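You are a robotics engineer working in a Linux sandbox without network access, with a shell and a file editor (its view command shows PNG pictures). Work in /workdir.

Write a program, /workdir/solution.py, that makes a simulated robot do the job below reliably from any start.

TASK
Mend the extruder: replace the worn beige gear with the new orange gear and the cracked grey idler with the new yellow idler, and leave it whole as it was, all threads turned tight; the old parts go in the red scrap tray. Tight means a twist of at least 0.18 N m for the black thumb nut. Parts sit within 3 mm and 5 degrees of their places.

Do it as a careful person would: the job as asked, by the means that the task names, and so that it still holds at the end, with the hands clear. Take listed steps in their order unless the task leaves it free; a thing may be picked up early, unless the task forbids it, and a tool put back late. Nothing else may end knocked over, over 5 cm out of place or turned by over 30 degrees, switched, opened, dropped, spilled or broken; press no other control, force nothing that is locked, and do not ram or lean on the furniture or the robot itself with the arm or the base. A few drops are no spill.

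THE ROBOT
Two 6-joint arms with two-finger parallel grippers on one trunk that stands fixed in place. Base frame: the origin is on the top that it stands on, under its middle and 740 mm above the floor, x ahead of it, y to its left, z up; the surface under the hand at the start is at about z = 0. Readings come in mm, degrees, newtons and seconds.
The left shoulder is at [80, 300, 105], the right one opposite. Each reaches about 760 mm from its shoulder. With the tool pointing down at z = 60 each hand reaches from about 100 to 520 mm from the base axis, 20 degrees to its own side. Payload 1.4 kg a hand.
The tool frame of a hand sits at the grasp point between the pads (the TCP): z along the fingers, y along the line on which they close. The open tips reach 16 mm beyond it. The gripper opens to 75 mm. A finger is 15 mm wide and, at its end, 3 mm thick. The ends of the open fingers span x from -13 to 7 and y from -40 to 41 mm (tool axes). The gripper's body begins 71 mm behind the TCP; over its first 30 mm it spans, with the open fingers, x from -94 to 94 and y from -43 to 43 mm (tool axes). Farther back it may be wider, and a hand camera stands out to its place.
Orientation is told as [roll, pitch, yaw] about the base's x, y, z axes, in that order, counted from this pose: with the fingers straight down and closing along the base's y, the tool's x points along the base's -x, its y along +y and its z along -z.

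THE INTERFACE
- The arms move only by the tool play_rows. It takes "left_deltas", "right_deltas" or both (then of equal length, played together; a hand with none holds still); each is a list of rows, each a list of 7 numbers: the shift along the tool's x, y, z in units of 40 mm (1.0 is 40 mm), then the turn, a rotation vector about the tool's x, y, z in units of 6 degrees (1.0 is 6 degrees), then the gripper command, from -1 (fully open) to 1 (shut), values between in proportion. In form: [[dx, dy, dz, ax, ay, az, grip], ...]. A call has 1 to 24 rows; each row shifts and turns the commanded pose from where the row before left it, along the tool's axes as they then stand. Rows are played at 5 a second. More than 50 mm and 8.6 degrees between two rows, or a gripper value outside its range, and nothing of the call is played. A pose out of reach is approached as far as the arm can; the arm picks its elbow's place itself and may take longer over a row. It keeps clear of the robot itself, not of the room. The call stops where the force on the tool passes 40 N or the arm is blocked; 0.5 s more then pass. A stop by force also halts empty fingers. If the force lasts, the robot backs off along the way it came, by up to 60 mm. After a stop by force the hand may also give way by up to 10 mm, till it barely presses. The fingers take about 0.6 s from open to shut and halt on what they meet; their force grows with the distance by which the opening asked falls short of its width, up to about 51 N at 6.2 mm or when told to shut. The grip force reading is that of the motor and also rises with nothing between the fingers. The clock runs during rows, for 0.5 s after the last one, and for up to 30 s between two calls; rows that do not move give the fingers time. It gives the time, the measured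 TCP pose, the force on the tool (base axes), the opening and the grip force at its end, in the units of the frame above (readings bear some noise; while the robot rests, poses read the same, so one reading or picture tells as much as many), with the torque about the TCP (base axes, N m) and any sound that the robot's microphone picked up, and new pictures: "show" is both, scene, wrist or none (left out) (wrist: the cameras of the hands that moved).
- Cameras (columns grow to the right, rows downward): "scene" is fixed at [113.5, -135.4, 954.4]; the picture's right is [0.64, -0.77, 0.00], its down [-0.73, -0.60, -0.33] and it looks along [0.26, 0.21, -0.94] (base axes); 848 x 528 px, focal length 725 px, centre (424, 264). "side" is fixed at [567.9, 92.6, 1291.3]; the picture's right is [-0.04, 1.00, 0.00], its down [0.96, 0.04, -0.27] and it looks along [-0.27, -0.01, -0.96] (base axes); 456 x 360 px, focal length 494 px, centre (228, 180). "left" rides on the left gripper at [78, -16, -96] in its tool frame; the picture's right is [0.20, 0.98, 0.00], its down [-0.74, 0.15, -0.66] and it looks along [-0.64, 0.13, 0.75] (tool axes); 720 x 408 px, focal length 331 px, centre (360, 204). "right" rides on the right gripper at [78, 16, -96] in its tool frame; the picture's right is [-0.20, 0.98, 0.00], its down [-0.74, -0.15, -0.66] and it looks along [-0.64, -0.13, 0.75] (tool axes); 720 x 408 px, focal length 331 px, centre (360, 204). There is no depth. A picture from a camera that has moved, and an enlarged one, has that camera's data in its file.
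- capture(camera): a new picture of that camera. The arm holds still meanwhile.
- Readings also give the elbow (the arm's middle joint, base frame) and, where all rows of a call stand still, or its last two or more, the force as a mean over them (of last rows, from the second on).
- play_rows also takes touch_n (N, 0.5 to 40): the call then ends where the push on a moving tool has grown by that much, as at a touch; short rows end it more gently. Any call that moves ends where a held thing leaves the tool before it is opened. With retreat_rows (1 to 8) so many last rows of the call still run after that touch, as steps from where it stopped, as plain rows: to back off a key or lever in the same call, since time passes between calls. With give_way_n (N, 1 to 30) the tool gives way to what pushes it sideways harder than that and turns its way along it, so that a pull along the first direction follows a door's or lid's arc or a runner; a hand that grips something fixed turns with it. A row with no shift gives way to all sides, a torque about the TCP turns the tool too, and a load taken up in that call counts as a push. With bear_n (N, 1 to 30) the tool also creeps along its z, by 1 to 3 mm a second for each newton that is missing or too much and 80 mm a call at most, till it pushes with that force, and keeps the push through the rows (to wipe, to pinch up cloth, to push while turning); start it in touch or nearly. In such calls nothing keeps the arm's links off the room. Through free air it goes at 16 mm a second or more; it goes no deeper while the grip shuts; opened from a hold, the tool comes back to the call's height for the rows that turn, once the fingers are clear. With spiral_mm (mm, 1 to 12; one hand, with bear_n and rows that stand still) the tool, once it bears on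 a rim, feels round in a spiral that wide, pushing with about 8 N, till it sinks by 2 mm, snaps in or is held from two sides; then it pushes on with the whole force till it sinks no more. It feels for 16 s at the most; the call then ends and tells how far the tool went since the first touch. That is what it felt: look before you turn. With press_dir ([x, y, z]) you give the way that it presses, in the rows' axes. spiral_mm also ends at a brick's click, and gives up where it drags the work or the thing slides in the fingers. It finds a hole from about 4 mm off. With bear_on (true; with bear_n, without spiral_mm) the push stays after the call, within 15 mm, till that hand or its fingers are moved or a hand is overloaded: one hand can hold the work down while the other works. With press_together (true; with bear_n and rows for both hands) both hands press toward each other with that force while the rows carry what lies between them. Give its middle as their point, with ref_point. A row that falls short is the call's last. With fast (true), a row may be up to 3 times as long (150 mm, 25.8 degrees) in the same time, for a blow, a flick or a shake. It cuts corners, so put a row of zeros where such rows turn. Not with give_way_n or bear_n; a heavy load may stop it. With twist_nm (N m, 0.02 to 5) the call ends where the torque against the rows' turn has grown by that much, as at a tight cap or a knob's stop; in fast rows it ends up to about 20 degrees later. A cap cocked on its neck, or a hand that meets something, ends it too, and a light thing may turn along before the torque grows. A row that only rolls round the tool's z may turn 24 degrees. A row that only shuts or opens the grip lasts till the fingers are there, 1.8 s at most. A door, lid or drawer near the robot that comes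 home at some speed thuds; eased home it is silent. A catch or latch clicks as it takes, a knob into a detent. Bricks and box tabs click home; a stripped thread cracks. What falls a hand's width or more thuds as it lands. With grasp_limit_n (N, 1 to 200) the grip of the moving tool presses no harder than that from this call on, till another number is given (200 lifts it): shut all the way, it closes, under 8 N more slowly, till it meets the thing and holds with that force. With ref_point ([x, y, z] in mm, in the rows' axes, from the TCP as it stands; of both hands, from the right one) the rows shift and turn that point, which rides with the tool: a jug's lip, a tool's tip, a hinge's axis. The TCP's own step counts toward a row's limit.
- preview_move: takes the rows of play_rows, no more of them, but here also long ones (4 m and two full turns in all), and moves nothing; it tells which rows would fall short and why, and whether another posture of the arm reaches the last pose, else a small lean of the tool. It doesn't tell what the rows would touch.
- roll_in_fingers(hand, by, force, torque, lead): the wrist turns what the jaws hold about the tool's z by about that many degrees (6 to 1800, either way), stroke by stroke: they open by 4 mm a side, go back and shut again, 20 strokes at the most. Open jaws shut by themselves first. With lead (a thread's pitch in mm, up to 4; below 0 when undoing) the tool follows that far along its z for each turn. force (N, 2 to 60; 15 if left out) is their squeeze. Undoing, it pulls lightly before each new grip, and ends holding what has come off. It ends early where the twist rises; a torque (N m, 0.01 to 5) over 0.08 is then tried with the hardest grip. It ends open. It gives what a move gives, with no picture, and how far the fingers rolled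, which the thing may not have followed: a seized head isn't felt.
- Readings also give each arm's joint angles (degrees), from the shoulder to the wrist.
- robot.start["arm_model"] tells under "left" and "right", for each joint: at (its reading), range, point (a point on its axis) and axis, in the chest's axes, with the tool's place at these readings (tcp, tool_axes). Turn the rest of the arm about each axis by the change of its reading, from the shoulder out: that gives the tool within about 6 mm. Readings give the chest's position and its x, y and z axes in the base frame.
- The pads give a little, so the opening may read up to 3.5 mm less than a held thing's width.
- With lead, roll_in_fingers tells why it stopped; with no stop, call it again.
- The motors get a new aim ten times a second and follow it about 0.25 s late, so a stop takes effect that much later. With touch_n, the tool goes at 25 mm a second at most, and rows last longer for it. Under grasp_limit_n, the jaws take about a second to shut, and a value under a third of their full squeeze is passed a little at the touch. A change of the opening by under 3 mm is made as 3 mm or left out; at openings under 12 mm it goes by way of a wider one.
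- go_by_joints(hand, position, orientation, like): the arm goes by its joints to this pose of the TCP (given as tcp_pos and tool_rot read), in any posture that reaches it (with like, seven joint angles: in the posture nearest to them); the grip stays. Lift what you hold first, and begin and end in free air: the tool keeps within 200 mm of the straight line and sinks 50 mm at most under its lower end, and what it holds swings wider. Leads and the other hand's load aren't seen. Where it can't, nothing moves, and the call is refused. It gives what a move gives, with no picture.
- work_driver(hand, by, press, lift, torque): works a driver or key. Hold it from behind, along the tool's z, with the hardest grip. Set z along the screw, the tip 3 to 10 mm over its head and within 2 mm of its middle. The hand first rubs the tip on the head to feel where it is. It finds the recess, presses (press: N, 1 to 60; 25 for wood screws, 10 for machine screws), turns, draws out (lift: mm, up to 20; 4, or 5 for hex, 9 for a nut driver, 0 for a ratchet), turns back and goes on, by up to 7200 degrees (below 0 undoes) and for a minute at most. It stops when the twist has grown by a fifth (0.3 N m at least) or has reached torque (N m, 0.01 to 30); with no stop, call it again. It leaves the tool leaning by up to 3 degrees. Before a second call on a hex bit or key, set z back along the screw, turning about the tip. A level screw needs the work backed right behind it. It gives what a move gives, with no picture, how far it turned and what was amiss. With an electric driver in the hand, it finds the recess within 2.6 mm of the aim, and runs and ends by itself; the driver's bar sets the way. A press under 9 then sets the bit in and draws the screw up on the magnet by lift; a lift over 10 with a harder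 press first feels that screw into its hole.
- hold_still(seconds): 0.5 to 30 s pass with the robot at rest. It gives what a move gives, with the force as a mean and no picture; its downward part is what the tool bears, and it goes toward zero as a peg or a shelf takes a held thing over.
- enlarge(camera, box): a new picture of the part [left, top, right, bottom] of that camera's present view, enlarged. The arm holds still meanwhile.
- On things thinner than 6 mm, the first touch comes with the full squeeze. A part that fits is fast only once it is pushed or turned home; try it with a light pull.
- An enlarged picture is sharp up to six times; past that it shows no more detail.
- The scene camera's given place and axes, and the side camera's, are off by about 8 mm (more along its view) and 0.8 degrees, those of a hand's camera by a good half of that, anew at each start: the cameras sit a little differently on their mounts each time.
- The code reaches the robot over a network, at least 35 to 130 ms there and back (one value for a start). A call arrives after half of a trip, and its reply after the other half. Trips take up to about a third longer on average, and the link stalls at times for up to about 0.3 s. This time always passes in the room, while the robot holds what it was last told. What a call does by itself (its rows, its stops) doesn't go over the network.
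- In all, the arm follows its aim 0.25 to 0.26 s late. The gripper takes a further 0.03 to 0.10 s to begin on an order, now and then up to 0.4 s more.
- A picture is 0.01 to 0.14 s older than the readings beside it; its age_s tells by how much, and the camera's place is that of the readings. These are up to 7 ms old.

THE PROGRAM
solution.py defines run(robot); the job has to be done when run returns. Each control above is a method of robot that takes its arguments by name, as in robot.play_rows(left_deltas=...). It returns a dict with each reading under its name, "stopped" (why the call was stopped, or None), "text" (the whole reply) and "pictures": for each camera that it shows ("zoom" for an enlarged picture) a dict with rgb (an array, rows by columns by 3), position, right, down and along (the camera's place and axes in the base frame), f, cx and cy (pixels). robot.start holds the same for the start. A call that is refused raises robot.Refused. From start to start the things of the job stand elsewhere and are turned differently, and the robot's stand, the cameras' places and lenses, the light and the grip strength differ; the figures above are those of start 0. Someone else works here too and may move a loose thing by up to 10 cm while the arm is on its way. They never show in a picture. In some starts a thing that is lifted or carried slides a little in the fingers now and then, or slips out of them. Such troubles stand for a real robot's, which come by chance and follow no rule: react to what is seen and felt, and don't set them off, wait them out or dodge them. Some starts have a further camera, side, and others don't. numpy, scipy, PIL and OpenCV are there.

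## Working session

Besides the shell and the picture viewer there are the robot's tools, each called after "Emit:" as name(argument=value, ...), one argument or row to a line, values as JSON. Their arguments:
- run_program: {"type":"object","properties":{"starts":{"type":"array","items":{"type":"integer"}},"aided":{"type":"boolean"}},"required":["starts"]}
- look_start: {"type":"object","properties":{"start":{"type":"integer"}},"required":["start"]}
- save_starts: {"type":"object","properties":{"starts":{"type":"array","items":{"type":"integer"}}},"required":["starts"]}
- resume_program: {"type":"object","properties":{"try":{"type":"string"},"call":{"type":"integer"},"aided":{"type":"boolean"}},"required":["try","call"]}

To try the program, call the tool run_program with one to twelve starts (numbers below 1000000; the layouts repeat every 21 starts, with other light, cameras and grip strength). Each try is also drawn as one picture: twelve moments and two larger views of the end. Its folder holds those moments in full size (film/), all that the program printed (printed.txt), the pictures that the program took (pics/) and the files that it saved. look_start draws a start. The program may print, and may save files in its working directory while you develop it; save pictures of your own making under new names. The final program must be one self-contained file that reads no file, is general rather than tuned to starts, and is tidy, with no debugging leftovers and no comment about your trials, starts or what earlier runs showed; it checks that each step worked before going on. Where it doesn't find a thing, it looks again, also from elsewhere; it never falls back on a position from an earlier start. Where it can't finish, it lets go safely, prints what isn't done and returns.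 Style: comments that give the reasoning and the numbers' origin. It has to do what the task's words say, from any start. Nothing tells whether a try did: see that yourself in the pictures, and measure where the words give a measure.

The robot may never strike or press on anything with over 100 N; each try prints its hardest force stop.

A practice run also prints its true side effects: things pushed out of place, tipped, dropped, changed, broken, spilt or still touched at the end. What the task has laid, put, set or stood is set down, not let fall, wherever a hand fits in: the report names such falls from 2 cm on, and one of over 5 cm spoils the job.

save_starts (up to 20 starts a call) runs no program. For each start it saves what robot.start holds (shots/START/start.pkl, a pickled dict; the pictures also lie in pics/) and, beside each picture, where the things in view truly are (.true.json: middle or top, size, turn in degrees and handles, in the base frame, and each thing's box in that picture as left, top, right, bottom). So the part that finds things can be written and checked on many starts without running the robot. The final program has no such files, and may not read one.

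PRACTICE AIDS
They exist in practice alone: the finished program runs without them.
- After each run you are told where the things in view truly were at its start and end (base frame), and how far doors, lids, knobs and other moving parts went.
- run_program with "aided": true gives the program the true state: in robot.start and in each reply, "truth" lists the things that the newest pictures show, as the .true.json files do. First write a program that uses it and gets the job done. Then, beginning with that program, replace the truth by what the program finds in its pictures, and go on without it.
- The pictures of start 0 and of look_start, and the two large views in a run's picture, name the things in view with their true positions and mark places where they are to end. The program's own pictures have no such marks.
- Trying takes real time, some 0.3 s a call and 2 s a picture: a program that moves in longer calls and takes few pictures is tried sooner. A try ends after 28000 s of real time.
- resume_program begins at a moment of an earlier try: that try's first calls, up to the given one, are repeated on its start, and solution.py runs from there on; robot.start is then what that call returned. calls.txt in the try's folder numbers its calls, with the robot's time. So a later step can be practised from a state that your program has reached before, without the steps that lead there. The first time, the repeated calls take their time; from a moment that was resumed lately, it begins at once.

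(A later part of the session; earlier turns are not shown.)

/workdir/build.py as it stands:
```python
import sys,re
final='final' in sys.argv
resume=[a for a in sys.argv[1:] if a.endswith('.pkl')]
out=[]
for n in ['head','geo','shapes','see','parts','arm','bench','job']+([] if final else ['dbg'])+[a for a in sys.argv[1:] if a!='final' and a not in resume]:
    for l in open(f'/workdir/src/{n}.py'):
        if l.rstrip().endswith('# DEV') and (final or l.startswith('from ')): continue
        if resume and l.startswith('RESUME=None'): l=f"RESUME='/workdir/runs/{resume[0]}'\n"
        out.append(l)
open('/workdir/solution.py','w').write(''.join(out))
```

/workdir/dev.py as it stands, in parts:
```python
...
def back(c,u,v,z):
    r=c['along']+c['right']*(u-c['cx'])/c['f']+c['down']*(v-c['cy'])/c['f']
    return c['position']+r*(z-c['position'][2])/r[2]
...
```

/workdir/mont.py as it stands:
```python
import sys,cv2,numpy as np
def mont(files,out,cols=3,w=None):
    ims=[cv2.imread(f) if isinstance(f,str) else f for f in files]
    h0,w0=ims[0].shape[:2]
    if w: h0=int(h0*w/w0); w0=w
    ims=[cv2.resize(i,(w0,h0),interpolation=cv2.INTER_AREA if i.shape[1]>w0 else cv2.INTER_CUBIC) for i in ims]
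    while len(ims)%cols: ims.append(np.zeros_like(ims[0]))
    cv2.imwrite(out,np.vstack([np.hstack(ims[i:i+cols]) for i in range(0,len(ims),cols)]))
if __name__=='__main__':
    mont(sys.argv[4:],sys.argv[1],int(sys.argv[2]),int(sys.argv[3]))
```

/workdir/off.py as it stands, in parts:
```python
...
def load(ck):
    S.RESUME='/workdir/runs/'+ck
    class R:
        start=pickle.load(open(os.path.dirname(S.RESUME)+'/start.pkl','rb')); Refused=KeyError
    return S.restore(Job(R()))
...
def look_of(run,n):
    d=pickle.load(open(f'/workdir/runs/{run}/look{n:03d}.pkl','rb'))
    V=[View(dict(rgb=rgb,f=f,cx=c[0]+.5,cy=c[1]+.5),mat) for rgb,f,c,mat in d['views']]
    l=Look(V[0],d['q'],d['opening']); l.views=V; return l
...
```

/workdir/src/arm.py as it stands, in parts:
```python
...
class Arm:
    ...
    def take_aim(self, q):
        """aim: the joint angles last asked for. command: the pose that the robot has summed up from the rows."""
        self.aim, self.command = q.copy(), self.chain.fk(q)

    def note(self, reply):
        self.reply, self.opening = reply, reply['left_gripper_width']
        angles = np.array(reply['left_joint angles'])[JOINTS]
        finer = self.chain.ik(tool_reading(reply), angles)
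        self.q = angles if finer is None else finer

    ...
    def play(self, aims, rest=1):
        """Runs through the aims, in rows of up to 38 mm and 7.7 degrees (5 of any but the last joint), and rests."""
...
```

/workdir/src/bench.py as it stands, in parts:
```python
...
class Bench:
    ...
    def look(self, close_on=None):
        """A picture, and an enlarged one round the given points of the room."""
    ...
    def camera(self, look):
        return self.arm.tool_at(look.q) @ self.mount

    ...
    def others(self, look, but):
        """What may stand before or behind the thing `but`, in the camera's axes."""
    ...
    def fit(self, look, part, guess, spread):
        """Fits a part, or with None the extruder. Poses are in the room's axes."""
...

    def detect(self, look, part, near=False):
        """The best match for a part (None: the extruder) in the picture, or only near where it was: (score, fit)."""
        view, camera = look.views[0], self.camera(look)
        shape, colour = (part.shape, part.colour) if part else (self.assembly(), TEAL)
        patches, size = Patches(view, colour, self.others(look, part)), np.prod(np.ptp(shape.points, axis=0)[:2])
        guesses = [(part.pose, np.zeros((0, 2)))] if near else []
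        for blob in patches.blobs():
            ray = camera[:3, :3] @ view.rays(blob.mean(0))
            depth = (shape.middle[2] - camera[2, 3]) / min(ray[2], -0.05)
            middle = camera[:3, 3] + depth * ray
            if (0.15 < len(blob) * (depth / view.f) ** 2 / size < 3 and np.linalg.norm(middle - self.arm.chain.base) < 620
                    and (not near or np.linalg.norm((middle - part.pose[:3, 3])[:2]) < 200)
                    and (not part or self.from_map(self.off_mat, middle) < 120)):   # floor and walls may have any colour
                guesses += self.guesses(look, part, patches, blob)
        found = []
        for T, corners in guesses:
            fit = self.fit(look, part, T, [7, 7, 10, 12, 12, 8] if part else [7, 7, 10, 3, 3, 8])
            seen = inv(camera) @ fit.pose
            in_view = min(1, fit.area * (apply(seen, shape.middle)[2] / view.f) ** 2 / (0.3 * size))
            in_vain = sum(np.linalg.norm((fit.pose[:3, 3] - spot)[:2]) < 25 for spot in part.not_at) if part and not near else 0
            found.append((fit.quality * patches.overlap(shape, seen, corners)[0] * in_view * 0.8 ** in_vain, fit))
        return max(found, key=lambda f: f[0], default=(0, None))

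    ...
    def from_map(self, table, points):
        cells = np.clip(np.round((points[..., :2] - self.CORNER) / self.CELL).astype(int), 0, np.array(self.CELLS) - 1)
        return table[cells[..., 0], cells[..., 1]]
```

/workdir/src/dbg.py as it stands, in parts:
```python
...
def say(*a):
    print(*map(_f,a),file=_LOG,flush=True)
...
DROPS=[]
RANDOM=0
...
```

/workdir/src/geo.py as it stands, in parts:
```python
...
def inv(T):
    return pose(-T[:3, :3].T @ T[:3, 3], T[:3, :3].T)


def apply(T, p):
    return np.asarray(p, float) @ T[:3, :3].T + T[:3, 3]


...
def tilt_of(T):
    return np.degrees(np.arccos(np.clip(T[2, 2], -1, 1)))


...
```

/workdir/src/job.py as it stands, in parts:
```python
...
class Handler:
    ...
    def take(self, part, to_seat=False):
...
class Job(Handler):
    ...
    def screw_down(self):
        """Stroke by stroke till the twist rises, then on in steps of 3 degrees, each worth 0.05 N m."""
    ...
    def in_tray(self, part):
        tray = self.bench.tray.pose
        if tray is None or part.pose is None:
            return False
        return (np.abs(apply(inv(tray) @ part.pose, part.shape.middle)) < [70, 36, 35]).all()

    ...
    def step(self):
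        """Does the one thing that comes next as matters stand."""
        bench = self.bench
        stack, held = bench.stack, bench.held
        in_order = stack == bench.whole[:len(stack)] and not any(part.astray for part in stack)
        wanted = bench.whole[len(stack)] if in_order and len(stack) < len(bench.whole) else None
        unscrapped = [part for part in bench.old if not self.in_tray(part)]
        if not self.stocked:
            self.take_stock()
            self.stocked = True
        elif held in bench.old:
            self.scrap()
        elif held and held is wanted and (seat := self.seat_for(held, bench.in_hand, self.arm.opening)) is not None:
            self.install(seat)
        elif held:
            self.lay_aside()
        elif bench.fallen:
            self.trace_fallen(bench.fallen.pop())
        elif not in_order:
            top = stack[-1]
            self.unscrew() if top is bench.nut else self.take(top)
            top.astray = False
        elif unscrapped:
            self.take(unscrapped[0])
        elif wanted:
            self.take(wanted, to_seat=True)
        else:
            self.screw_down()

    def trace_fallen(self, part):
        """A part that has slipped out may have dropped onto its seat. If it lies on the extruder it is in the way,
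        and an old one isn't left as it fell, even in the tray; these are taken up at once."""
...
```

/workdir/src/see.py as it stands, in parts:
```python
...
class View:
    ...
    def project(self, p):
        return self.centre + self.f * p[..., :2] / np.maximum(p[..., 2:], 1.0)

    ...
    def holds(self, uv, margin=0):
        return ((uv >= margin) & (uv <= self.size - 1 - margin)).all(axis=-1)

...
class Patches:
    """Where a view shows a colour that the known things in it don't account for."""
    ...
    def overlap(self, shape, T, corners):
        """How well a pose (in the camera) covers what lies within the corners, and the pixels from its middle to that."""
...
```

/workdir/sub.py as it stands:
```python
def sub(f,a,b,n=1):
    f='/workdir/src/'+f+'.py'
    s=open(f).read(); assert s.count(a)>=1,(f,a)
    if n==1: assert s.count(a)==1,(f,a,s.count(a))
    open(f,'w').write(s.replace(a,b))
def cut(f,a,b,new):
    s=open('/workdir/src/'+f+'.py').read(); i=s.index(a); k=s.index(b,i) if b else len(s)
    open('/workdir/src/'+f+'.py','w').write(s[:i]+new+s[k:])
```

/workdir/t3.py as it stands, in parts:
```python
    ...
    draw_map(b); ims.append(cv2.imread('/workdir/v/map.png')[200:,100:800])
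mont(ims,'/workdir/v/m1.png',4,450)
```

```bash
cd /workdir && python3 - <<'EOF'
from sub import sub, cut
cut('dbg',"                    if len(DROPS[0])>2:","                    for r in rows[-3:]","""                    if len(DROPS[0])>2:
                        r=f(left_deltas=rows); s.n+=1; a=copy.copy(j.arm); a.note(r); a.take_aim(a.q); j.arm.holding=False
                        a.play([np.array([a.q[0],-15,110,80,90,0])]); a.play([np.array([0,-15,110,80,90,DROPS[0][2]]),np.array([0,-15,110,80,175,DROPS[0][2]]),np.array([0,10,130,40,175,DROPS[0][2]])])
                        j.arm.holding=True; rows=[[0]*6+[g_]]; back=a
                    else: back=None
""")
sub('dbg',"""                    r['stopped']='left the tool'; return r""","""                    if back:
                        j.arm.holding=back.holding=False; back.grip=1; back.play([np.array([0,-15,110,80,175,0]),np.array([0,-15,110,80,90,0])]); r=back.reply; j.arm.holding=True
                    r['stopped']='left the tool'; return r""")
sub('dbg',"""        DROPS[:]=[(order[k],int(rng.integers(14,55))) for k in sorted(rng.choice(7,3,replace=False))]; say('PLAN',DROPS)""",
"""        DROPS[:]=[(order[k],int(rng.integers(14,55))) for k in sorted(rng.choice(7,3,replace=False))]
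        if RANDOM>=100: DROPS[:]=[(order[k],24,int(rng.integers(-100,100))) for k in (2,3,4,5,6)]
        say('PLAN',DROPS)""")
sub('dbg',"RANDOM=0","RANDOM=100")
sub('dbg',"MAXT=7","MAXT=10")
EOF
python3 build.py; sed -n 22,48p src/dbg.py
```

```text
    def __init__(s,robot,n): s.r=robot; s.n=n; s.start=robot.start; s.Refused=robot.Refused
    def __getattr__(s,name):
        f=getattr(s.r,name)
        def g(**k):
            j=_JOB[0]
            if not j.arm.holding: _CARRIED[0]=0
            if name=='play_rows' and DROPS and j.arm.holding and j.bench.held.name==DROPS[0][0] and not j.arm.reply.get('dropped'):
                rows=k['left_deltas']; _CARRIED[0]+=len(rows)
                if _CARRIED[0]>=DROPS[0][1]:
                    rows=[list(r) for r in rows[:max(len(rows)-(_CARRIED[0]-DROPS[0][1])+2,1)]]
                    g_=1-2*min(j.arm.opening+10,75)/75
                    if len(DROPS[0])>2:
                        r=f(left_deltas=rows); s.n+=1; a=copy.copy(j.arm); a.note(r); a.take_aim(a.q); j.arm.holding=False
                        a.play([np.array([a.q[0],-15,110,80,90,0])]); a.play([np.array([0,-15,110,80,90,DROPS[0][2]]),np.array([0,-15,110,80,175,DROPS[0][2]]),np.array([0,10,130,40,175,DROPS[0][2]])])
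                        j.arm.holding=True; rows=[[0]*6+[g_]]; back=a
                    else: back=None
                    for r in rows[-3:]: r[6]=g_
                    f(left_deltas=rows+[[0]*6+[g_]]*2*(len(rows)<22)); r=f(left_deltas=[[0]*6+[1]]*3); s.n+=2
                    say('DROPPED',DROPS.pop(0),'tcp',j.arm.tool_at(np.array(r['left_joint angles'])[JOINTS])[:3,3]); _CARRIED[0]=0
                    if back:
                        j.arm.holding=back.holding=False; back.grip=1; back.play([np.array([0,-15,110,80,175,0]),np.array([0,-15,110,80,90,0])]); r=back.reply; j.arm.holding=True
                    r['stopped']='left the tool'; return r
            r=f(**k); s.n+=1
            for t in r.get('truth') or []:
                if any(w in t['name'] for w in ('gear','idler','cover','black thumb')) and t.get('tilt'): say('  truth',t['name'],t.get('centre'),t.get('yaw'),t.get('tilt'))
            return r
        return g
```

Emit:
run_program(
  starts=[10,18],
  aided=true,
)

```text
start 10: the program ran to its end; ended at 984 s after 558 calls; force stops 0; side effects: none; picture: runs/033_start10/film.png
truly, at the start (base frame, mm): orange gear middle [148.0, 130.0, 12.0], turned -5.0 degrees; yellow idler middle [420.0, 172.0, 6.0], turned 68.0 degrees; extruder cover middle [280.0, 120.0, 84.0], turned -90.0 degrees; black thumb nut middle [280.0, 130.0, 94.0], turned -90.0 degrees; worn beige gear middle [280.0, 130.0, 67.0], turned -90.0 degrees; cracked grey idler middle [280.0, 155.0, 73.0], turned -90.0 degrees; red scrap tray top [295.0, -28.0, 4.0], turned -90.0 degrees; fan bridge middle [425.0, -330.0, 23.0], turned -90.0 degrees; bridge rest middle [425.0, -330.0, 6.0], turned -90.0 degrees; stepper driver middle [340.0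, -178.0, 18.0], turned -90.0 degrees; controller leaflet middle [579.0, -330.0, 133.0], turned -90.0 degrees; stepper driver middle [290.0, -178.0, 18.0], turned -90.0 degrees; stepper driver middle [340.0, -126.0, 18.0], turned -90.0 degrees; extruder leaflet middle [596.0, 214.0, 133.0], turned -85.0 degrees; spares board middle [226.0, 247.0, 11.0], turned -63.0 degrees; driver holder middle [290.0, -152.0, 6.0], turned -90.0 degrees
truly, at the end (base frame, mm): orange gear middle [148.0, 130.0, 12.0], turned -5.0 degrees; yellow idler middle [420.0, 172.0, 6.0], turned 68.0 degrees; extruder cover middle [372.0, 300.0, 4.0], turned -90.0 degrees; black thumb nut middle [180.0, 62.0, 7.0], turned -158.0 degrees; worn beige gear middle [254.0, -28.0, 16.0], turned -95.0 degrees; cracked grey idler middle [257.0, 640.0, 6.0], turned -125.0 degrees; red scrap tray top [295.0, -28.0, 4.0], turned -90.0 degrees; fan bridge middle [425.0, -330.0, 23.0], turned -90.0 degrees; bridge rest middle [425.0, -330.0, 6.0], turned -90.0 degrees; stepper driver middle [340.0, -178.0, 18.0], turned -90.0 degrees; controller leaflet middle [579.0, -330.0, 133.0], turned -90.0 degrees; stepper driver middle [290.0, -178.0, 18.0], turned -90.0 degrees; motor pinion middle [280.0, 95.0, 60.0], turned to 0.0 degrees (shut 0.0, open 360.0); stepper driver middle [340.0, -126.0, 18.0], turned -90.0 degrees; driver holder middle [290.0, -152.0, 6.0], turned -90.0 degrees; stepper driver middle [290.0, -126.0, 18.0], turned -90.0 degrees
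truly, parts that move: motor pinion turns from 0 (shut) to 360 (open) degrees: 0 at the start, 0 to 0 on the way, 0 at the end
Trouble: it slipped out of the fingers
Trouble: the arm was stopped (out of reach)
Trouble: the old idler is not where it was
Trouble: the old idler is not where it was
Trouble: there is no room to grasp the old idler
Trouble: the old idler is not where it was
Trouble: the fingers did not close on the old idler
Trouble: the old idler is not where it was
Trouble: the old idler is not where it was
Trouble: the old idler is not where it was
Trouble: the old idler is not where it was
Not done: the old idler is not in the scrap tray; the new gear is not fitted; the new idler is not fitted; the cover is not fitted; the thumb nut is not fitted; the thumb nut is not tight

start 18: the program ran to its end; ended at 1147 s after 633 calls; force stops 0; side effects: ext idler old was dropped, not set down; picture: runs/033_start18/film.png
truly, at the start (base frame, mm): orange gear middle [248.0, 175.0, 17.0], turned 91.0 degrees; yellow idler middle [254.0, 285.0, 14.0], turned 42.0 degrees; extruder cover middle [230.0, 70.0, 84.0], turned -90.0 degrees; black thumb nut middle [230.0, 80.0, 94.0], turned -90.0 degrees; worn beige gear middle [230.0, 80.0, 67.0], turned -90.0 degrees; cracked grey idler middle [230.0, 105.0, 73.0], turned -90.0 degrees; red scrap tray top [245.0, -78.0, 4.0], turned -90.0 degrees; fan bridge middle [375.0, -380.0, 23.0], turned -90.0 degrees; bridge rest middle [375.0, -380.0, 6.0], turned -90.0 degrees; controller leaflet middle [529.0, -380.0, 133.0], turned -90.0 degrees; stepper driver middle [290.0, -228.0, 18.0], turned -90.0 degrees; spares board middle [281.0, 278.0, 11.0], turned -55.0 degrees; stepper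 driver middle [290.0, -176.0, 18.0], turned -90.0 degrees; stepper driver middle [240.0, -228.0, 18.0], turned -90.0 degrees; driver holder middle [240.0, -202.0, 6.0], turned -90.0 degrees; stepper driver middle [240.0, -176.0, 18.0], turned -90.0 degrees
truly, at the end (base frame, mm): orange gear middle [248.0, 175.0, 17.0], turned 91.0 degrees; yellow idler middle [254.0, 285.0, 14.0], turned 42.0 degrees; extruder cover middle [344.0, 76.0, 4.0], turned -90.0 degrees; black thumb nut middle [344.0, 182.0, 7.0], turned -157.0 degrees; worn beige gear middle [202.0, -81.0, 16.0], turned -83.0 degrees; cracked grey idler middle [122.0, 602.0, 6.0], turned 15.0 degrees; red scrap tray top [245.0, -78.0, 4.0], turned -90.0 degrees; fan bridge middle [375.0, -380.0, 23.0], turned -90.0 degrees; bridge rest middle [375.0, -380.0, 6.0], turned -90.0 degrees; controller leaflet middle [529.0, -380.0, 133.0], turned -90.0 degrees; stepper driver middle [290.0, -228.0, 18.0], turned -90.0 degrees; stepper driver middle [290.0, -176.0, 18.0], turned -90.0 degrees; stepper driver middle [240.0, -228.0, 18.0], turned -90.0 degrees; driver holder middle [240.0, -202.0, 6.0], turned -90.0 degrees; spares board middle [281.0, 278.0, 11.0], turned -55.0 degrees; stepper driver middle [240.0, -176.0, 18.0], turned -90.0 degrees
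truly, parts that move: motor pinion turns from 0 (shut) to 360 (open) degrees: 0 at the start, 0 to 0 on the way, 0 at the end
Trouble: the arm was stopped (out of reach)
Trouble: the arm was stopped (out of reach)
Trouble: the old idler is not where it was
Trouble: the old idler was not found
Trouble: the old idler is not where it was
Trouble: the old idler was not found
Trouble: the old idler is not where it was
Trouble: the old idler is not where it was
Trouble: the old idler is not where it was
Trouble: the old idler is not where it was
Trouble: the old idler is not where it was
Not done: the old idler is not in the scrap tray; the new gear is not fitted; the new idler is not fitted; the cover is not fitted; the thumb nut is not fitted; the thumb nut is not tight
```

```bash
cd /workdir && for k in 10 18; do echo == $k; awk '/DROPPED/{c=1} c' runs/033_start$k/log.txt | grep -E "DROPPED|TROUBLE|down on|sight|LOOK" | grep -v "LOOK.* 2[0-9][0-9]\.[0-9 ]*\]" | cut -c1-110 | head -22; done
```

```text
== 10
== 18
```

```bash
cd /workdir && for k in 10 18; do echo == $k; awk '/held old idler/{c=1} c' runs/033_start$k/log.txt | grep -E "DROPPED|TROUBLE|down on|sight|LOOK|CHECK" | grep -v "LOOK.* 2[0-9][0-9]\.[0-9 ]*\]" | cut -c1-110 | head -20; done; grep -B6 -m1 TROUBLE runs/033_start10/log.txt | cut -c1-250
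```

```text
== 10
CHECKPOINT call 168 t 303.00 stack ['old gear'] held old idler real 249.79
TROUBLE it slipped out of the fingers
CHECKPOINT call 172 t 303.00 stack ['old gear'] held old idler real 259.78
TROUBLE the arm was stopped (out of reach)
CHECKPOINT call 174 t 316.50 stack ['old gear'] held None real 260.95
LOOK 19 t 323.90 tcp [268.03 120.93 133.21]
LOOK 20 t 331.10 tcp [271.46 152.79 131.24]
down on old idler 0.57 [185.37  86.49  34.32] [64.5  55.82]
LOOK 21 t 342.70 tcp [186.71  80.64 134.23]
down on old idler 0.35 [173.    72.66  36.52] [96.85 61.38]
sight old idler 0.91 [ 94.99 244.66  14.5 ] [-91.38  60.67]
LOOK 28 t 395.00 tcp [128.36 216.19 135.57]
down on old idler 0.28 [133.67 135.06  34.24] [112.32  64.85]
sight old idler 0.66 [599.36  48.7   14.88] [-39.83  42.22]
down on old idler 0 None None
sight old idler 0.85 [217.11 126.09  80.92] [84.88 80.59]
LOOK 41 t 475.40 tcp [224.24 126.77 134.04]
down on old idler 0.78 [235.28  22.55  13.79] [-1.12 47.52]
LOOK 42 t 493.80 tcp [235.95  15.43  56.7 ]
LOOK 43 t 497.20 tcp [235.6   10.92  54.94]
== 18
CHECKPOINT call 173 t 302.50 stack ['old gear'] held old idler real 248.66
TROUBLE the arm was stopped (out of reach)
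CHECKPOINT call 179 t 302.50 stack ['old gear'] held old idler real 261.08
TROUBLE the arm was stopped (out of reach)
CHECKPOINT call 181 t 317.90 stack ['old gear'] held None real 262.42
LOOK 19 t 328.00 tcp [221.27  81.77 131.79]
LOOK 20 t 334.80 tcp [218.71  98.59 133.72]
down on old idler 0.54 [281.16 -19.65  17.4 ] [12.64 47.91]
LOOK 21 t 345.60 tcp [280.55 -28.22 137.94]
down on old idler 0.41 [280.22 -25.81   9.68] [21.55 69.54]
LOOK 22 t 359.40 tcp [267.54 -40.57  48.04]
TROUBLE the old idler is not where it was
CHECKPOINT call 212 t 359.40 stack ['old gear'] held None real 290.57
LOOK 23 t 372.30 tcp [280.75 -33.06 132.49]
down on old idler 0.47 [ 291.71 -171.94   15.84] [88.17 65.09]
LOOK 24 t 383.50 tcp [ 298.55 -170.6   127.32]
down on old idler 0.24 [ 285.16 -191.85   26.65] [86.87 62.58]
sight old idler 0.86 [ 95.25 246.05  14.43] [-91.13  60.58]
LOOK 31 t 438.70 tcp [118.6  204.73 133.59]
down on old idler 0.28 [239.73 171.8   17.97] [-4.38 42.42]
CHECKPOINT call 168 t 303.00 stack ['old gear'] held old idler real 249.79
  truth cracked grey idler [279.0, 156.0, 144.0] -90.00 1
  truth cracked grey idler [151.0, 141.0, 141.0] -66.00 3
  play 9 [ 0.15  1.43 -0.97 -0.59  0.61 -2.12] [1.1, -3.9, 2.6] -0.06 64.90 None 
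  truth cracked grey idler [256.0, 629.0, 13.0] 176.00 98
  play 41 [  1.42 -24.03 -20.25  39.71 -34.22   0.79] [-1.9, 0.1, -1.8] 0.00 0.00 stopped in row 24 (left hand): the held thing left the tool; the commanded pose is now the measured one heard: thud | stopped in row 24 (left hand): the held thing left
TROUBLE it slipped out of the fingers
```

```bash
cd /workdir && python3 build.py && cat > t7.py <<'EOF'
from off import *
import time,re
from mont import mont
def cands(b,l,part,near=False):
    out=[]; f0=b.fit
    def f(*a):
        r=f0(*a); out.append(r); return r
    b.fit=f; s,best=b.detect(l,part,near); b.fit=f0
    return s,best,out
if __name__=='__main__':
    run,ck,name=sys.argv[1:4]; j=load(f'{run}/ck{ck}.pkl'); b=j.bench; part=[p for p in b.parts if p.name==name][0]; part.tumbled=True; b.held=None; part.not_at=[]; ims=[]
    for a in sys.argv[4:]:
        n=int(a.rstrip('n')); l=look_of(run,n); t=time.time(); s,f,out=cands(b,l,part,a.endswith('n'))
        print(n,round(s,2),f and (apply(f.pose,part.shape.middle).round(),round(tilt_of(f.pose)),round(f.quality,2),f.samples),len(out),round(time.time()-t,1))
        im=l.views[0].rgb[:,:,::-1].astype(np.uint8).copy()
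        if f:
            for p in l.views[0].project(apply(inv(b.camera(l))@f.pose,part.shape.points)): cv2.circle(im,tuple(map(int,p)),0,(255,0,255))
        cv2.putText(im,f'{n} {s:.2f}',(5,25),0,.8,(0,255,0),2); ims.append(im)
    mont(ims,'/workdir/v/m1.png',3,600)
EOF
python3 t7.py 033_start10 174 "old idler" 20 22 23 24 25 26 27 41 42
```

```text
20 0.56 (array([186., 186.,  37.]), 94, np.float64(0.99), 101) 49 5.2
22 0.54 (array([229.,  99.,  60.]), 94, np.float64(0.77), 174) 96 5.5
23 0.53 (array([564.,  65.,  29.]), 34, np.float64(0.73), 219) 112 7.0
24 0.9 (array([ 87., 245.,  13.]), 60, np.float64(0.98), 44) 64 4.6
25 0.53 (array([171.,  82.,  27.]), 29, np.float64(0.73), 147) 32 2.2
26 0 None 0 0.1
27 0.41 (array([239., 313.,  13.]), 115, np.float64(0.73), 163) 16 0.8
41 0.8 (array([234.,  16.,  15.]), 51, np.float64(0.98), 65) 128 8.1
42 0.34 (array([172.,  62.,  33.]), 60, np.float64(0.61), 165) 57 3.7
```

View /workdir/v/m1.png

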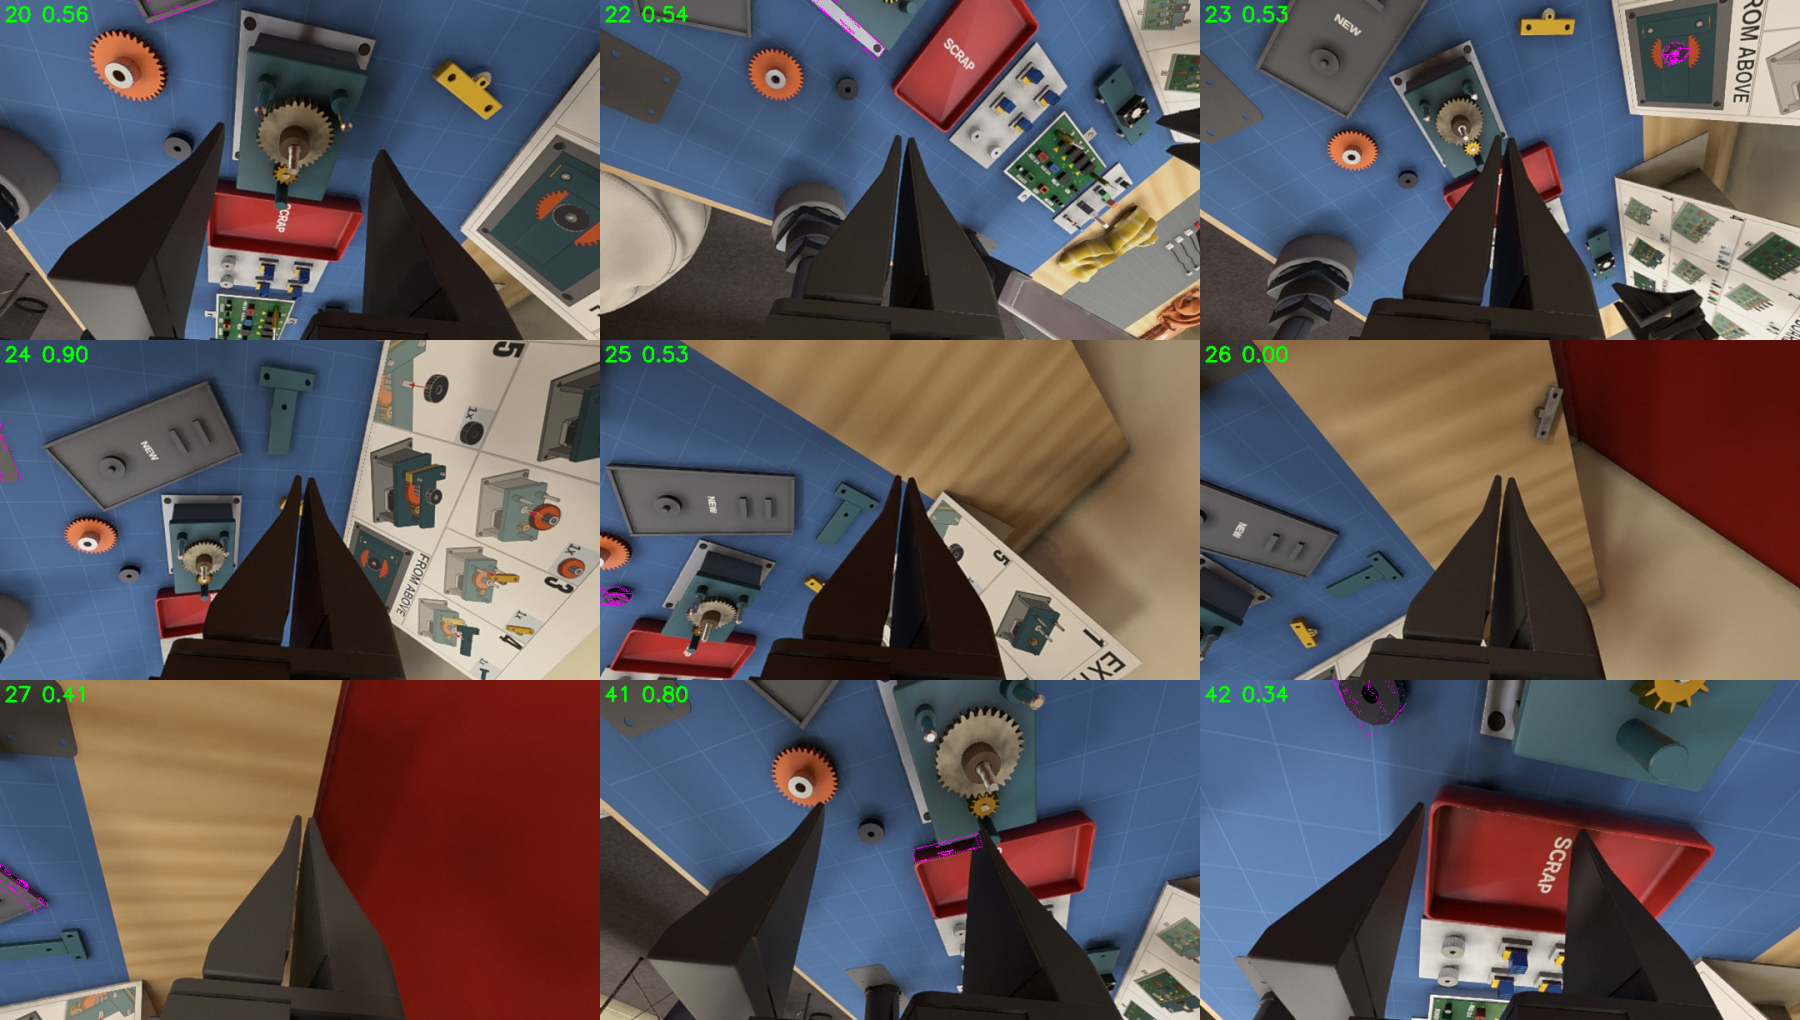

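```bash
cd /workdir && python3 - <<'EOF'
from sub import sub, cut
cut('bench',"            in_vain = sum(","        return max(found, key","""            score = fit.quality * patches.overlap(shape, seen, corners)[0] * in_view
            found.append((score * self.likelihood(look, part, fit.pose, near) if part else score, fit))
""")
sub('bench',"""    def detect(self, look, part, near=False):""",'''    def likelihood(self, look, part, T, near):
        """A weight for a match. What has fallen could pass for many a corner of something else, so it counts most
        where it shows whole, lies as it can on a flat top, and covers what was bare mat."""
        weight = 1.0 if near else 0.8 ** sum(np.linalg.norm((T[:3, 3] - spot)[:2]) < 25 for spot in part.not_at)
        if part.tumbled:
            view, points = look.views[0], apply(T, part.shape.points)
            weight *= view.holds(view.project(apply(inv(self.camera(look)), points))).mean() ** 2
            leans = min(abs(tilt_of(T) - rest) for rest in part.rests) > 20 or np.ptp(points[:, 2]) > 58
            weight *= (0.75 if leans else 1) * (0.85 + 0.15 * (self.from_map(self.room, points) > 0).mean())
        return weight

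    def detect(self, look, part, near=False):''')
sub('bench',"""        patches, size = Patches(view, colour, self.others(look, part)), np.prod(np.ptp(shape.points, axis=0)[:2])
""","""        loose = [(other.shape, inv(camera) @ other.pose) for other in self.parts if other is not part and other.pose is not None]
        patches, size = Patches(view, colour, self.others(look, part) + loose), np.prod(np.ptp(shape.points, axis=0)[:2])
""")
sub('job',"""        elif unscrapped:
            self.take(unscrapped[0])
        elif wanted:
            self.take(wanted, to_seat=True)
        else:
            self.screw_down()
""","""        elif wanted:
            self.take(wanted, to_seat=True)
        elif not self.tight:
            self.screw_down()
        else:
            self.take(next(part for part in bench.old if not self.in_tray(part)))
""")
sub('job',"""        unscrapped = [part for part in bench.old if not self.in_tray(part)]
""","")
sub('dbg',"RANDOM=100","RANDOM=2")
sub('dbg',"rng.choice(7,3,replace=False)","rng.choice(7,4,replace=False)")
EOF
python3 build.py; python3 t7.py 033_start10 174 "old idler" 20 22 23 24 25 27 41 42;  grep -n "LOOK\|down on" runs/029_start2/log.txt | grep -B1 "down on old gear" | head -2; grep -n "LOOK\|down on" runs/027_start10/log.txt | grep -B1 "down on old" | head -4; ls runs/027_start10/ck* runs/029_start2/ck* | tr '\n' ' ' | sed 's/runs.0[0-9]*_start//g'
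```

```text
20 0.17 (array([ 271., -104.,   18.]), 33, np.float64(0.74), 268) 32 3.6
22 0.39 (array([229.,  99.,  60.]), 94, np.float64(0.77), 174) 64 4.2
23 0.35 (array([236.,  37.,  39.]), 53, np.float64(0.94), 147) 80 5.2
24 0.16 (array([ 99., 236.,  37.]), 61, np.float64(0.99), 66) 32 2.3
25 0.17 (array([251., 241.,  99.]), 91, np.float64(0.57), 214) 16 1.4
27 0.26 (array([242., 312.,  13.]), 96, np.float64(0.64), 164) 16 0.9
41 0.55 (array([234.,  16.,  15.]), 51, np.float64(0.98), 65) 96 6.6
42 0.2 (array([242.,  39.,  55.]), 61, np.float64(0.68), 297) 41 2.9
458:LOOK 23 t 368.80 tcp [335.1  -64.09 136.57]
476:down on old gear 0.77 [321.15 -48.14  11.76] [-3.08 17.57]
377:LOOK 48 t 483.90 tcp [294.62 174.9  139.51]
378:down on old idler 0 None None
--
401:LOOK 55 t 519.60 tcp [384.64 222.58 138.41]
10/ck116.pkl 10/ck127.pkl 10/ck142.pkl 10/ck153.pkl 10/ck169.pkl 10/ck187.pkl 10/ck203.pkl 10/ck275.pkl 10/ck325.pkl 10/ck346.pkl 10/ck36.pkl 10/ck374.pkl 10/ck398.pkl 10/ck424.pkl 10/ck448.pkl 10/ck472.pkl 10/ck492.pkl 10/ck518.pkl 10/ck537.pkl 10/ck629.pkl 2/ck115.pkl 2/ck127.pkl 2/ck142.pkl 2/ck148.pkl 2/ck158.pkl 2/ck174.pkl 2/ck191.pkl 2/ck206.pkl 2/ck211.pkl 2/ck222.pkl 2/ck248.pkl 2/ck255.pkl 2/ck282.pkl 2/ck302.pkl 2/ck328.pkl 2/ck35.pkl 2/ck350.pkl 2/ck376.pkl 2/ck391.pkl 2/ck415.pkl 2/ck429.pkl 2/ck526.pkl 
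```

Emit:
run_program(
  starts=[6,7,8,9,12,13],
  aided=true,
)

```text
start 6: the program ran to its end; ended at 1261 s after 808 calls; force stops 0; side effects: none; picture: runs/034_start6/film.png
truly, at the start (base frame, mm): orange gear middle [181.0, 498.0, 19.0], turned -18.0 degrees; yellow idler middle [419.0, 384.0, 6.0], turned 80.0 degrees; extruder cover middle [280.0, 320.0, 84.0], turned -90.0 degrees; black thumb nut middle [280.0, 330.0, 94.0], turned -90.0 degrees; worn beige gear middle [280.0, 330.0, 67.0], turned -90.0 degrees; cracked grey idler middle [280.0, 355.0, 73.0], turned -90.0 degrees; red scrap tray top [295.0, 172.0, 4.0], turned -90.0 degrees; black terminal plug middle [354.0, -308.0, 18.0], turned -90.0 degrees; motor pinion middle [280.0, 295.0, 60.0], turned to 0.0 degrees (shut 0.0, open 360.0); green terminal plug middle [312.0, -282.0, 18.0], turned -90.0 degrees; orange terminal plug middle [312.0, -334.0, 18.0], turned -90.0 degrees; plug holder middle [290.0, -308.0, 8.0], turned -90.0 degrees; grey relay middle [268.0, -282.0, 23.0], turned -90.0 degrees; memory stick middle [268.0, -334.0, 28.0], turned -90.0 degrees; red scrap tray middle [295.0, 172.0, 12.0], turned -90.0 degrees; fan bridge middle [425.0, -130.0, 23.0], turned -90.0 degrees
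truly, at the end (base frame, mm): orange gear middle [280.0, 330.0, 67.0], turned -153.0 degrees; yellow idler middle [280.0, 355.0, 73.0], turned -90.0 degrees; extruder cover middle [247.0, 167.0, 19.0], turned -90.0 degrees; black thumb nut middle [423.0, 303.0, 7.0], turned 157.0 degrees; worn beige gear middle [249.0, 188.0, 30.0], turned -87.0 degrees; cracked grey idler middle [317.0, 165.0, 10.0], turned -91.0 degrees; red scrap tray top [295.0, 172.0, 4.0], turned -90.0 degrees; black terminal plug middle [354.0, -308.0, 18.0], turned -90.0 degrees; green terminal plug middle [312.0, -282.0, 18.0], turned -90.0 degrees; orange terminal plug middle [312.0, -334.0, 18.0], turned -90.0 degrees; plug holder middle [290.0, -308.0, 8.0], turned -90.0 degrees; grey relay middle [268.0, -282.0, 23.0], turned -90.0 degrees; memory stick middle [268.0, -334.0, 28.0], turned -90.0 degrees; fan bridge middle [425.0, -130.0, 23.0], turned -90.0 degrees; red fuse middle [228.0, -282.0, 16.0], turned -90.0 degrees; blue fuse middle [228.0, -334.0, 16.0], turned -90.0 degrees
truly, parts that move: motor pinion turns from 0 (shut) to 360 (open) degrees: 0 at the start, 0 to 0 on the way, 0 at the end
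Trouble: it slipped out of the fingers
Trouble: it slipped out of the fingers
Trouble: it slipped out of the fingers
Trouble: the cover was not found
Trouble: the cover was not found
Trouble: the cover was not found
Trouble: the cover was not found
Trouble: the cover was not found
Trouble: the cover was not found
Trouble: the cover was not found
Trouble: the cover was not found
Not done: the old gear is not in the scrap tray; the cover is not fitted; the thumb nut is not fitted; the thumb nut is not tight

start 7: the program ran to its end; ended at 1078 s after 693 calls; force stops 0; side effects: none; picture: runs/034_start7/film.png
truly, at the start (base frame, mm): orange gear middle [280.0, 347.0, 18.0], turned 144.0 degrees; yellow idler middle [430.0, 313.0, 6.0], turned -9.0 degrees; extruder cover middle [280.0, 120.0, 84.0], turned -90.0 degrees; black thumb nut middle [280.0, 130.0, 94.0], turned -90.0 degrees; worn beige gear middle [280.0, 130.0, 67.0], turned -90.0 degrees; cracked grey idler middle [280.0, 155.0, 73.0], turned -90.0 degrees; red scrap tray top [295.0, -28.0, 4.0], turned -90.0 degrees; fan bridge middle [425.0, -330.0, 23.0], turned -90.0 degrees; bridge rest middle [425.0, -330.0, 6.0], turned -90.0 degrees; stepper driver middle [340.0, -178.0, 18.0], turned -90.0 degrees; spares board middle [263.0, 291.0, 11.0], turned -121.0 degrees; controller leaflet middle [579.0, -330.0, 133.0], turned -90.0 degrees; stepper driver middle [290.0, -178.0, 18.0], turned -90.0 degrees; stepper driver middle [340.0, -126.0, 18.0], turned -90.0 degrees; driver holder middle [290.0, -152.0, 6.0], turned -90.0 degrees; stepper driver middle [290.0, -126.0, 18.0], turned -90.0 degrees
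truly, at the end (base frame, mm): orange gear middle [280.0, 130.0, 67.0], turned 90.0 degrees; yellow idler middle [280.0, 155.0, 73.0], turned -90.0 degrees; extruder cover middle [280.0, 120.0, 84.0], turned -90.0 degrees; black thumb nut middle [280.0, 130.0, 94.0], turned 177.0 degrees; worn beige gear middle [254.0, -37.0, 16.0], turned 138.0 degrees; red scrap tray top [295.0, -28.0, 4.0], turned -90.0 degrees; fan bridge middle [425.0, -330.0, 23.0], turned -90.0 degrees; bridge rest middle [425.0, -330.0, 6.0], turned -90.0 degrees; stepper driver middle [340.0, -178.0, 18.0], turned -90.0 degrees; controller leaflet middle [579.0, -330.0, 133.0], turned -90.0 degrees; stepper driver middle [290.0, -178.0, 18.0], turned -90.0 degrees; stepper driver middle [340.0, -126.0, 18.0], turned -90.0 degrees; driver holder middle [290.0, -152.0, 6.0], turned -90.0 degrees; stepper driver middle [290.0, -126.0, 18.0], turned -90.0 degrees; steel thumb nut middle [235.0, -178.0, 13.0], turned -90.0 degrees; spares board middle [263.0, 291.0, 11.0], turned -121.0 degrees
truly, parts that move: motor pinion turns from 0 (shut) to 360 (open) degrees: 0 at the start, 0 to 0.5 on the way, 0.5 at the end
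Trouble: it slipped out of the fingers
Trouble: it slipped out of the fingers
Trouble: the old gear is not where it was
Trouble: it slipped out of the fingers
Trouble: it slipped out of the fingers
Done.

start 8: the program ran to its end; ended at 1279 s after 839 calls; force stops 2, the hardest at 43 N; side effects: none; picture: runs/034_start8/film.png
truly, at the start (base frame, mm): orange gear middle [252.0, 313.0, 17.0], turned 34.0 degrees; yellow idler middle [177.0, 200.0, 16.0], turned -65.0 degrees; extruder cover middle [230.0, 70.0, 84.0], turned -90.0 degrees; black thumb nut middle [230.0, 80.0, 94.0], turned -90.0 degrees; worn beige gear middle [230.0, 80.0, 67.0], turned -90.0 degrees; cracked grey idler middle [230.0, 105.0, 73.0], turned -90.0 degrees; red scrap tray top [245.0, -78.0, 4.0], turned -90.0 degrees; fan bridge middle [375.0, -380.0, 23.0], turned -90.0 degrees; bridge rest middle [375.0, -380.0, 6.0], turned -90.0 degrees; controller leaflet middle [529.0, -380.0, 133.0], turned -90.0 degrees; stepper driver middle [290.0, -228.0, 18.0], turned -90.0 degrees; stepper driver middle [290.0, -176.0, 18.0], turned -90.0 degrees; extruder leaflet middle [529.0, 145.0, 133.0], turned -86.0 degrees; stepper driver middle [240.0, -228.0, 18.0], turned -90.0 degrees; spares board middle [225.0, 236.0, 11.0], turned -78.0 degrees; driver holder middle [240.0, -202.0, 6.0], turned -90.0 degrees
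truly, at the end (base frame, mm): orange gear middle [230.0, 80.0, 67.0], turned -21.0 degrees; yellow idler middle [230.0, 105.0, 73.0], turned -90.0 degrees; extruder cover middle [230.0, 70.0, 84.0], turned -90.0 degrees; black thumb nut middle [230.0, 80.0, 94.0], turned 25.0 degrees; worn beige gear middle [204.0, -86.0, 16.0], turned -162.0 degrees; cracked grey idler middle [277.0, -71.0, 10.0], turned -105.0 degrees; red scrap tray top [245.0, -79.0, 4.0], turned -90.0 degrees; fan bridge middle [375.0, -380.0, 23.0], turned -90.0 degrees; bridge rest middle [375.0, -380.0, 6.0], turned -90.0 degrees; controller leaflet middle [529.0, -380.0, 133.0], turned -90.0 degrees; stepper driver middle [290.0, -228.0, 18.0], turned -90.0 degrees; stepper driver middle [290.0, -176.0, 18.0], turned -90.0 degrees; stepper driver middle [240.0, -228.0, 18.0], turned -90.0 degrees; motor pinion middle [230.0, 45.0, 60.0], turned to 10.0 degrees (shut 0.0, open 360.0); driver holder middle [240.0, -202.0, 6.0], turned -90.0 degrees; stepper driver middle [240.0, -176.0, 18.0], turned -90.0 degrees
truly, parts that move: motor pinion turns from 0 (shut) to 360 (open) degrees: 0 at the start, 0 to 10 on the way, 10 at the end
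Trouble: it slipped out of the fingers
Trouble: the new gear is not where it was
Trouble: it slipped out of the fingers
Trouble: it slipped out of the fingers
Trouble: the arm was stopped (stopped in row 13 (left hand): the force on the tool passed its limit at 43 N (the readings are from after the stop); the commanded pose is now the measured one)
Trouble: the fingers did not close on the new idler
Trouble: the arm was stopped (stopped in row 1 (left hand): the force on the tool passed its limit at 43 N (the readings are from after the stop); the commanded pose is now the measured one)
Trouble: it slipped out of the fingers
Done.

start 9: the program ran to its end; ended at 895 s after 542 calls; force stops 0; side effects: none; picture: runs/034_start9/film.png
truly, at the start (base frame, mm): orange gear middle [323.0, 378.0, 12.0], turned 75.0 degrees; yellow idler middle [128.0, 164.0, 6.0], turned -61.0 degrees; extruder cover middle [280.0, 120.0, 84.0], turned -90.0 degrees; black thumb nut middle [280.0, 130.0, 94.0], turned -90.0 degrees; worn beige gear middle [280.0, 130.0, 67.0], turned -90.0 degrees; cracked grey idler middle [280.0, 155.0, 73.0], turned -90.0 degrees; red scrap tray top [295.0, -28.0, 4.0], turned -90.0 degrees; fan bridge middle [425.0, -330.0, 23.0], turned -90.0 degrees; bridge rest middle [425.0, -330.0, 6.0], turned -90.0 degrees; spares board middle [295.0, 280.0, 11.0], turned -90.0 degrees; stepper driver middle [340.0, -178.0, 18.0], turned -90.0 degrees; controller leaflet middle [579.0, -330.0, 133.0], turned -90.0 degrees; stepper driver middle [290.0, -178.0, 18.0], turned -90.0 degrees; extruder leaflet middle [592.0, 246.0, 133.0], turned -97.0 degrees; stepper driver middle [340.0, -126.0, 18.0], turned -90.0 degrees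; driver holder middle [290.0, -152.0, 6.0], turned -90.0 degrees
truly, at the end (base frame, mm): orange gear middle [280.0, 130.0, 67.0], turned 60.0 degrees; yellow idler middle [280.0, 155.0, 73.0], turned -90.0 degrees; extruder cover middle [279.0, 120.0, 84.0], turned -91.0 degrees; black thumb nut middle [280.0, 130.0, 95.0], turned 98.0 degrees; worn beige gear middle [250.0, -28.0, 16.0], turned -108.0 degrees; cracked grey idler middle [317.0, -18.0, 10.0], turned -90.0 degrees; red scrap tray top [291.0, -28.0, 4.0], turned -90.0 degrees; fan bridge middle [425.0, -330.0, 23.0], turned -90.0 degrees; bridge rest middle [425.0, -330.0, 6.0], turned -90.0 degrees; stepper driver middle [340.0, -178.0, 18.0], turned -90.0 degrees; controller leaflet middle [579.0, -330.0, 133.0], turned -90.0 degrees; stepper driver middle [290.0, -178.0, 18.0], turned -90.0 degrees; stepper driver middle [340.0, -126.0, 18.0], turned -90.0 degrees; driver holder middle [290.0, -152.0, 6.0], turned -90.0 degrees; stepper driver middle [290.0, -126.0, 18.0], turned -90.0 degrees; motor pinion middle [280.0, 95.0, 60.0], turned to -0.7 degrees (shut 0.0, open 360.0)
truly, parts that move: motor pinion turns from 0 (shut) to 360 (open) degrees: 0 at the start, -0.8 to 0 on the way, -0.7 at the end
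Trouble: it slipped out of the fingers
Trouble: it slipped out of the fingers
Trouble: it slipped out of the fingers
Trouble: it slipped out of the fingers
Done.

start 12: the program ran to its end; ended at 1391 s after 857 calls; force stops 0; side effects: none; picture: runs/034_start12/film.png
truly, at the start (base frame, mm): orange gear middle [311.0, 130.0, 12.0], turned 160.0 degrees; yellow idler middle [259.0, 324.0, 10.0], turned 63.0 degrees; extruder cover middle [230.0, 70.0, 84.0], turned -90.0 degrees; black thumb nut middle [230.0, 80.0, 94.0], turned -90.0 degrees; worn beige gear middle [230.0, 80.0, 67.0], turned -90.0 degrees; cracked grey idler middle [230.0, 105.0, 73.0], turned -90.0 degrees; red scrap tray top [245.0, -78.0, 4.0], turned -90.0 degrees; fan bridge middle [375.0, -380.0, 23.0], turned -90.0 degrees; bridge rest middle [375.0, -380.0, 6.0], turned -90.0 degrees; controller leaflet middle [529.0, -380.0, 133.0], turned -90.0 degrees; stepper driver middle [290.0, -228.0, 18.0], turned -90.0 degrees; stepper driver middle [290.0, -176.0, 18.0], turned -90.0 degrees; stepper driver middle [240.0, -228.0, 18.0], turned -90.0 degrees; spares board middle [230.0, 275.0, 11.0], turned -117.0 degrees; driver holder middle [240.0, -202.0, 6.0], turned -90.0 degrees; stepper driver middle [240.0, -176.0, 18.0], turned -90.0 degrees
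truly, at the end (base frame, mm): orange gear middle [230.0, 80.0, 67.0], turned 111.0 degrees; yellow idler middle [230.0, 105.0, 73.0], turned -90.0 degrees; extruder cover middle [230.0, 70.0, 84.0], turned -90.0 degrees; black thumb nut middle [230.0, 80.0, 94.0], turned -163.0 degrees; worn beige gear middle [207.0, -83.0, 16.0], turned -2.0 degrees; cracked grey idler middle [279.0, -71.0, 10.0], turned -121.0 degrees; red scrap tray top [245.0, -78.0, 4.0], turned -90.0 degrees; fan bridge middle [375.0, -380.0, 23.0], turned -90.0 degrees; bridge rest middle [375.0, -380.0, 6.0], turned -90.0 degrees; controller leaflet middle [529.0, -380.0, 133.0], turned -90.0 degrees; stepper driver middle [290.0, -228.0, 18.0], turned -90.0 degrees; stepper driver middle [290.0, -176.0, 18.0], turned -90.0 degrees; stepper driver middle [240.0, -228.0, 18.0], turned -90.0 degrees; motor pinion middle [230.0, 45.0, 60.0], turned to 0.0 degrees (shut 0.0, open 360.0); driver holder middle [240.0, -202.0, 6.0], turned -90.0 degrees; stepper driver middle [240.0, -176.0, 18.0], turned -90.0 degrees
truly, parts that move: motor pinion turns from 0 (shut) to 360 (open) degrees: 0 at the start, 0 to 0 on the way, 0 at the end
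Trouble: it slipped out of the fingers
Trouble: it slipped out of the fingers
Trouble: the old idler was not found
Trouble: the old idler was not found
Trouble: the old idler was not found
Trouble: it slipped out of the fingers
Trouble: it slipped out of the fingers
Done.

start 13: the program ran to its end; ended at 1144 s after 718 calls; force stops 1, the hardest at 51 N; side effects: none; picture: runs/034_start13/film.png
truly, at the start (base frame, mm): orange gear middle [349.0, 72.0, 16.0], turned 167.0 degrees; yellow idler middle [229.0, 372.0, 6.0], turned 73.0 degrees; extruder cover middle [280.0, 120.0, 84.0], turned -90.0 degrees; black thumb nut middle [280.0, 130.0, 94.0], turned -90.0 degrees; worn beige gear middle [280.0, 130.0, 67.0], turned -90.0 degrees; cracked grey idler middle [280.0, 155.0, 73.0], turned -90.0 degrees; red scrap tray top [295.0, -28.0, 4.0], turned -90.0 degrees; fan bridge middle [425.0, -330.0, 23.0], turned -90.0 degrees; bridge rest middle [425.0, -330.0, 6.0], turned -90.0 degrees; spares board middle [295.0, 280.0, 11.0], turned -90.0 degrees; stepper driver middle [340.0, -178.0, 18.0], turned -90.0 degrees; controller leaflet middle [579.0, -330.0, 133.0], turned -90.0 degrees; stepper driver middle [290.0, -178.0, 18.0], turned -90.0 degrees; stepper driver middle [340.0, -126.0, 18.0], turned -90.0 degrees; driver holder middle [290.0, -152.0, 6.0], turned -90.0 degrees; stepper driver middle [290.0, -126.0, 18.0], turned -90.0 degrees
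truly, at the end (base frame, mm): orange gear middle [280.0, 130.0, 67.0], turned 90.0 degrees; yellow idler middle [280.0, 155.0, 73.0], turned -90.0 degrees; extruder cover middle [322.0, 49.0, 10.0], turned -169.0 degrees; black thumb nut middle [171.0, 67.0, 7.0], turned 143.0 degrees; worn beige gear middle [267.0, -24.0, 16.0], turned -96.0 degrees; cracked grey idler middle [256.0, -5.0, 26.0], turned -15.0 degrees; red scrap tray top [302.0, -26.0, 4.0], turned -91.0 degrees; fan bridge middle [425.0, -330.0, 23.0], turned -90.0 degrees; bridge rest middle [425.0, -330.0, 6.0], turned -90.0 degrees; stepper driver middle [340.0, -178.0, 18.0], turned -90.0 degrees; controller leaflet middle [579.0, -330.0, 133.0], turned -90.0 degrees; stepper driver middle [290.0, -178.0, 18.0], turned -90.0 degrees; motor pinion middle [280.0, 95.0, 60.0], turned to -0.1 degrees (shut 0.0, open 360.0); stepper driver middle [340.0, -126.0, 18.0], turned -90.0 degrees; driver holder middle [290.0, -152.0, 6.0], turned -90.0 degrees; stepper driver middle [290.0, -126.0, 18.0], turned -90.0 degrees
truly, parts that move: motor pinion turns from 0 (shut) to 360 (open) degrees: 0 at the start, -0.1 to 0 on the way, -0.1 at the end
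Trouble: it slipped out of the fingers
Trouble: the old idler was not found
Trouble: the old idler is not where it was
Trouble: the old idler is not where it was
Trouble: it slipped out of the fingers
Trouble: it slipped out of the fingers
Trouble: it slipped out of the fingers
Trouble: the fingers did not close on the cover
Trouble: the arm was stopped (stopped in row 1 (left hand): the force on the tool passed its limit at 51 N (the readings are from after the stop); the commanded pose is now the measured one)
Trouble: the cover was not found
Trouble: the cover was not found
Not done: the old idler is not in the scrap tray; the cover is not fitted; the thumb nut is not fitted; the thumb nut is not tight
```

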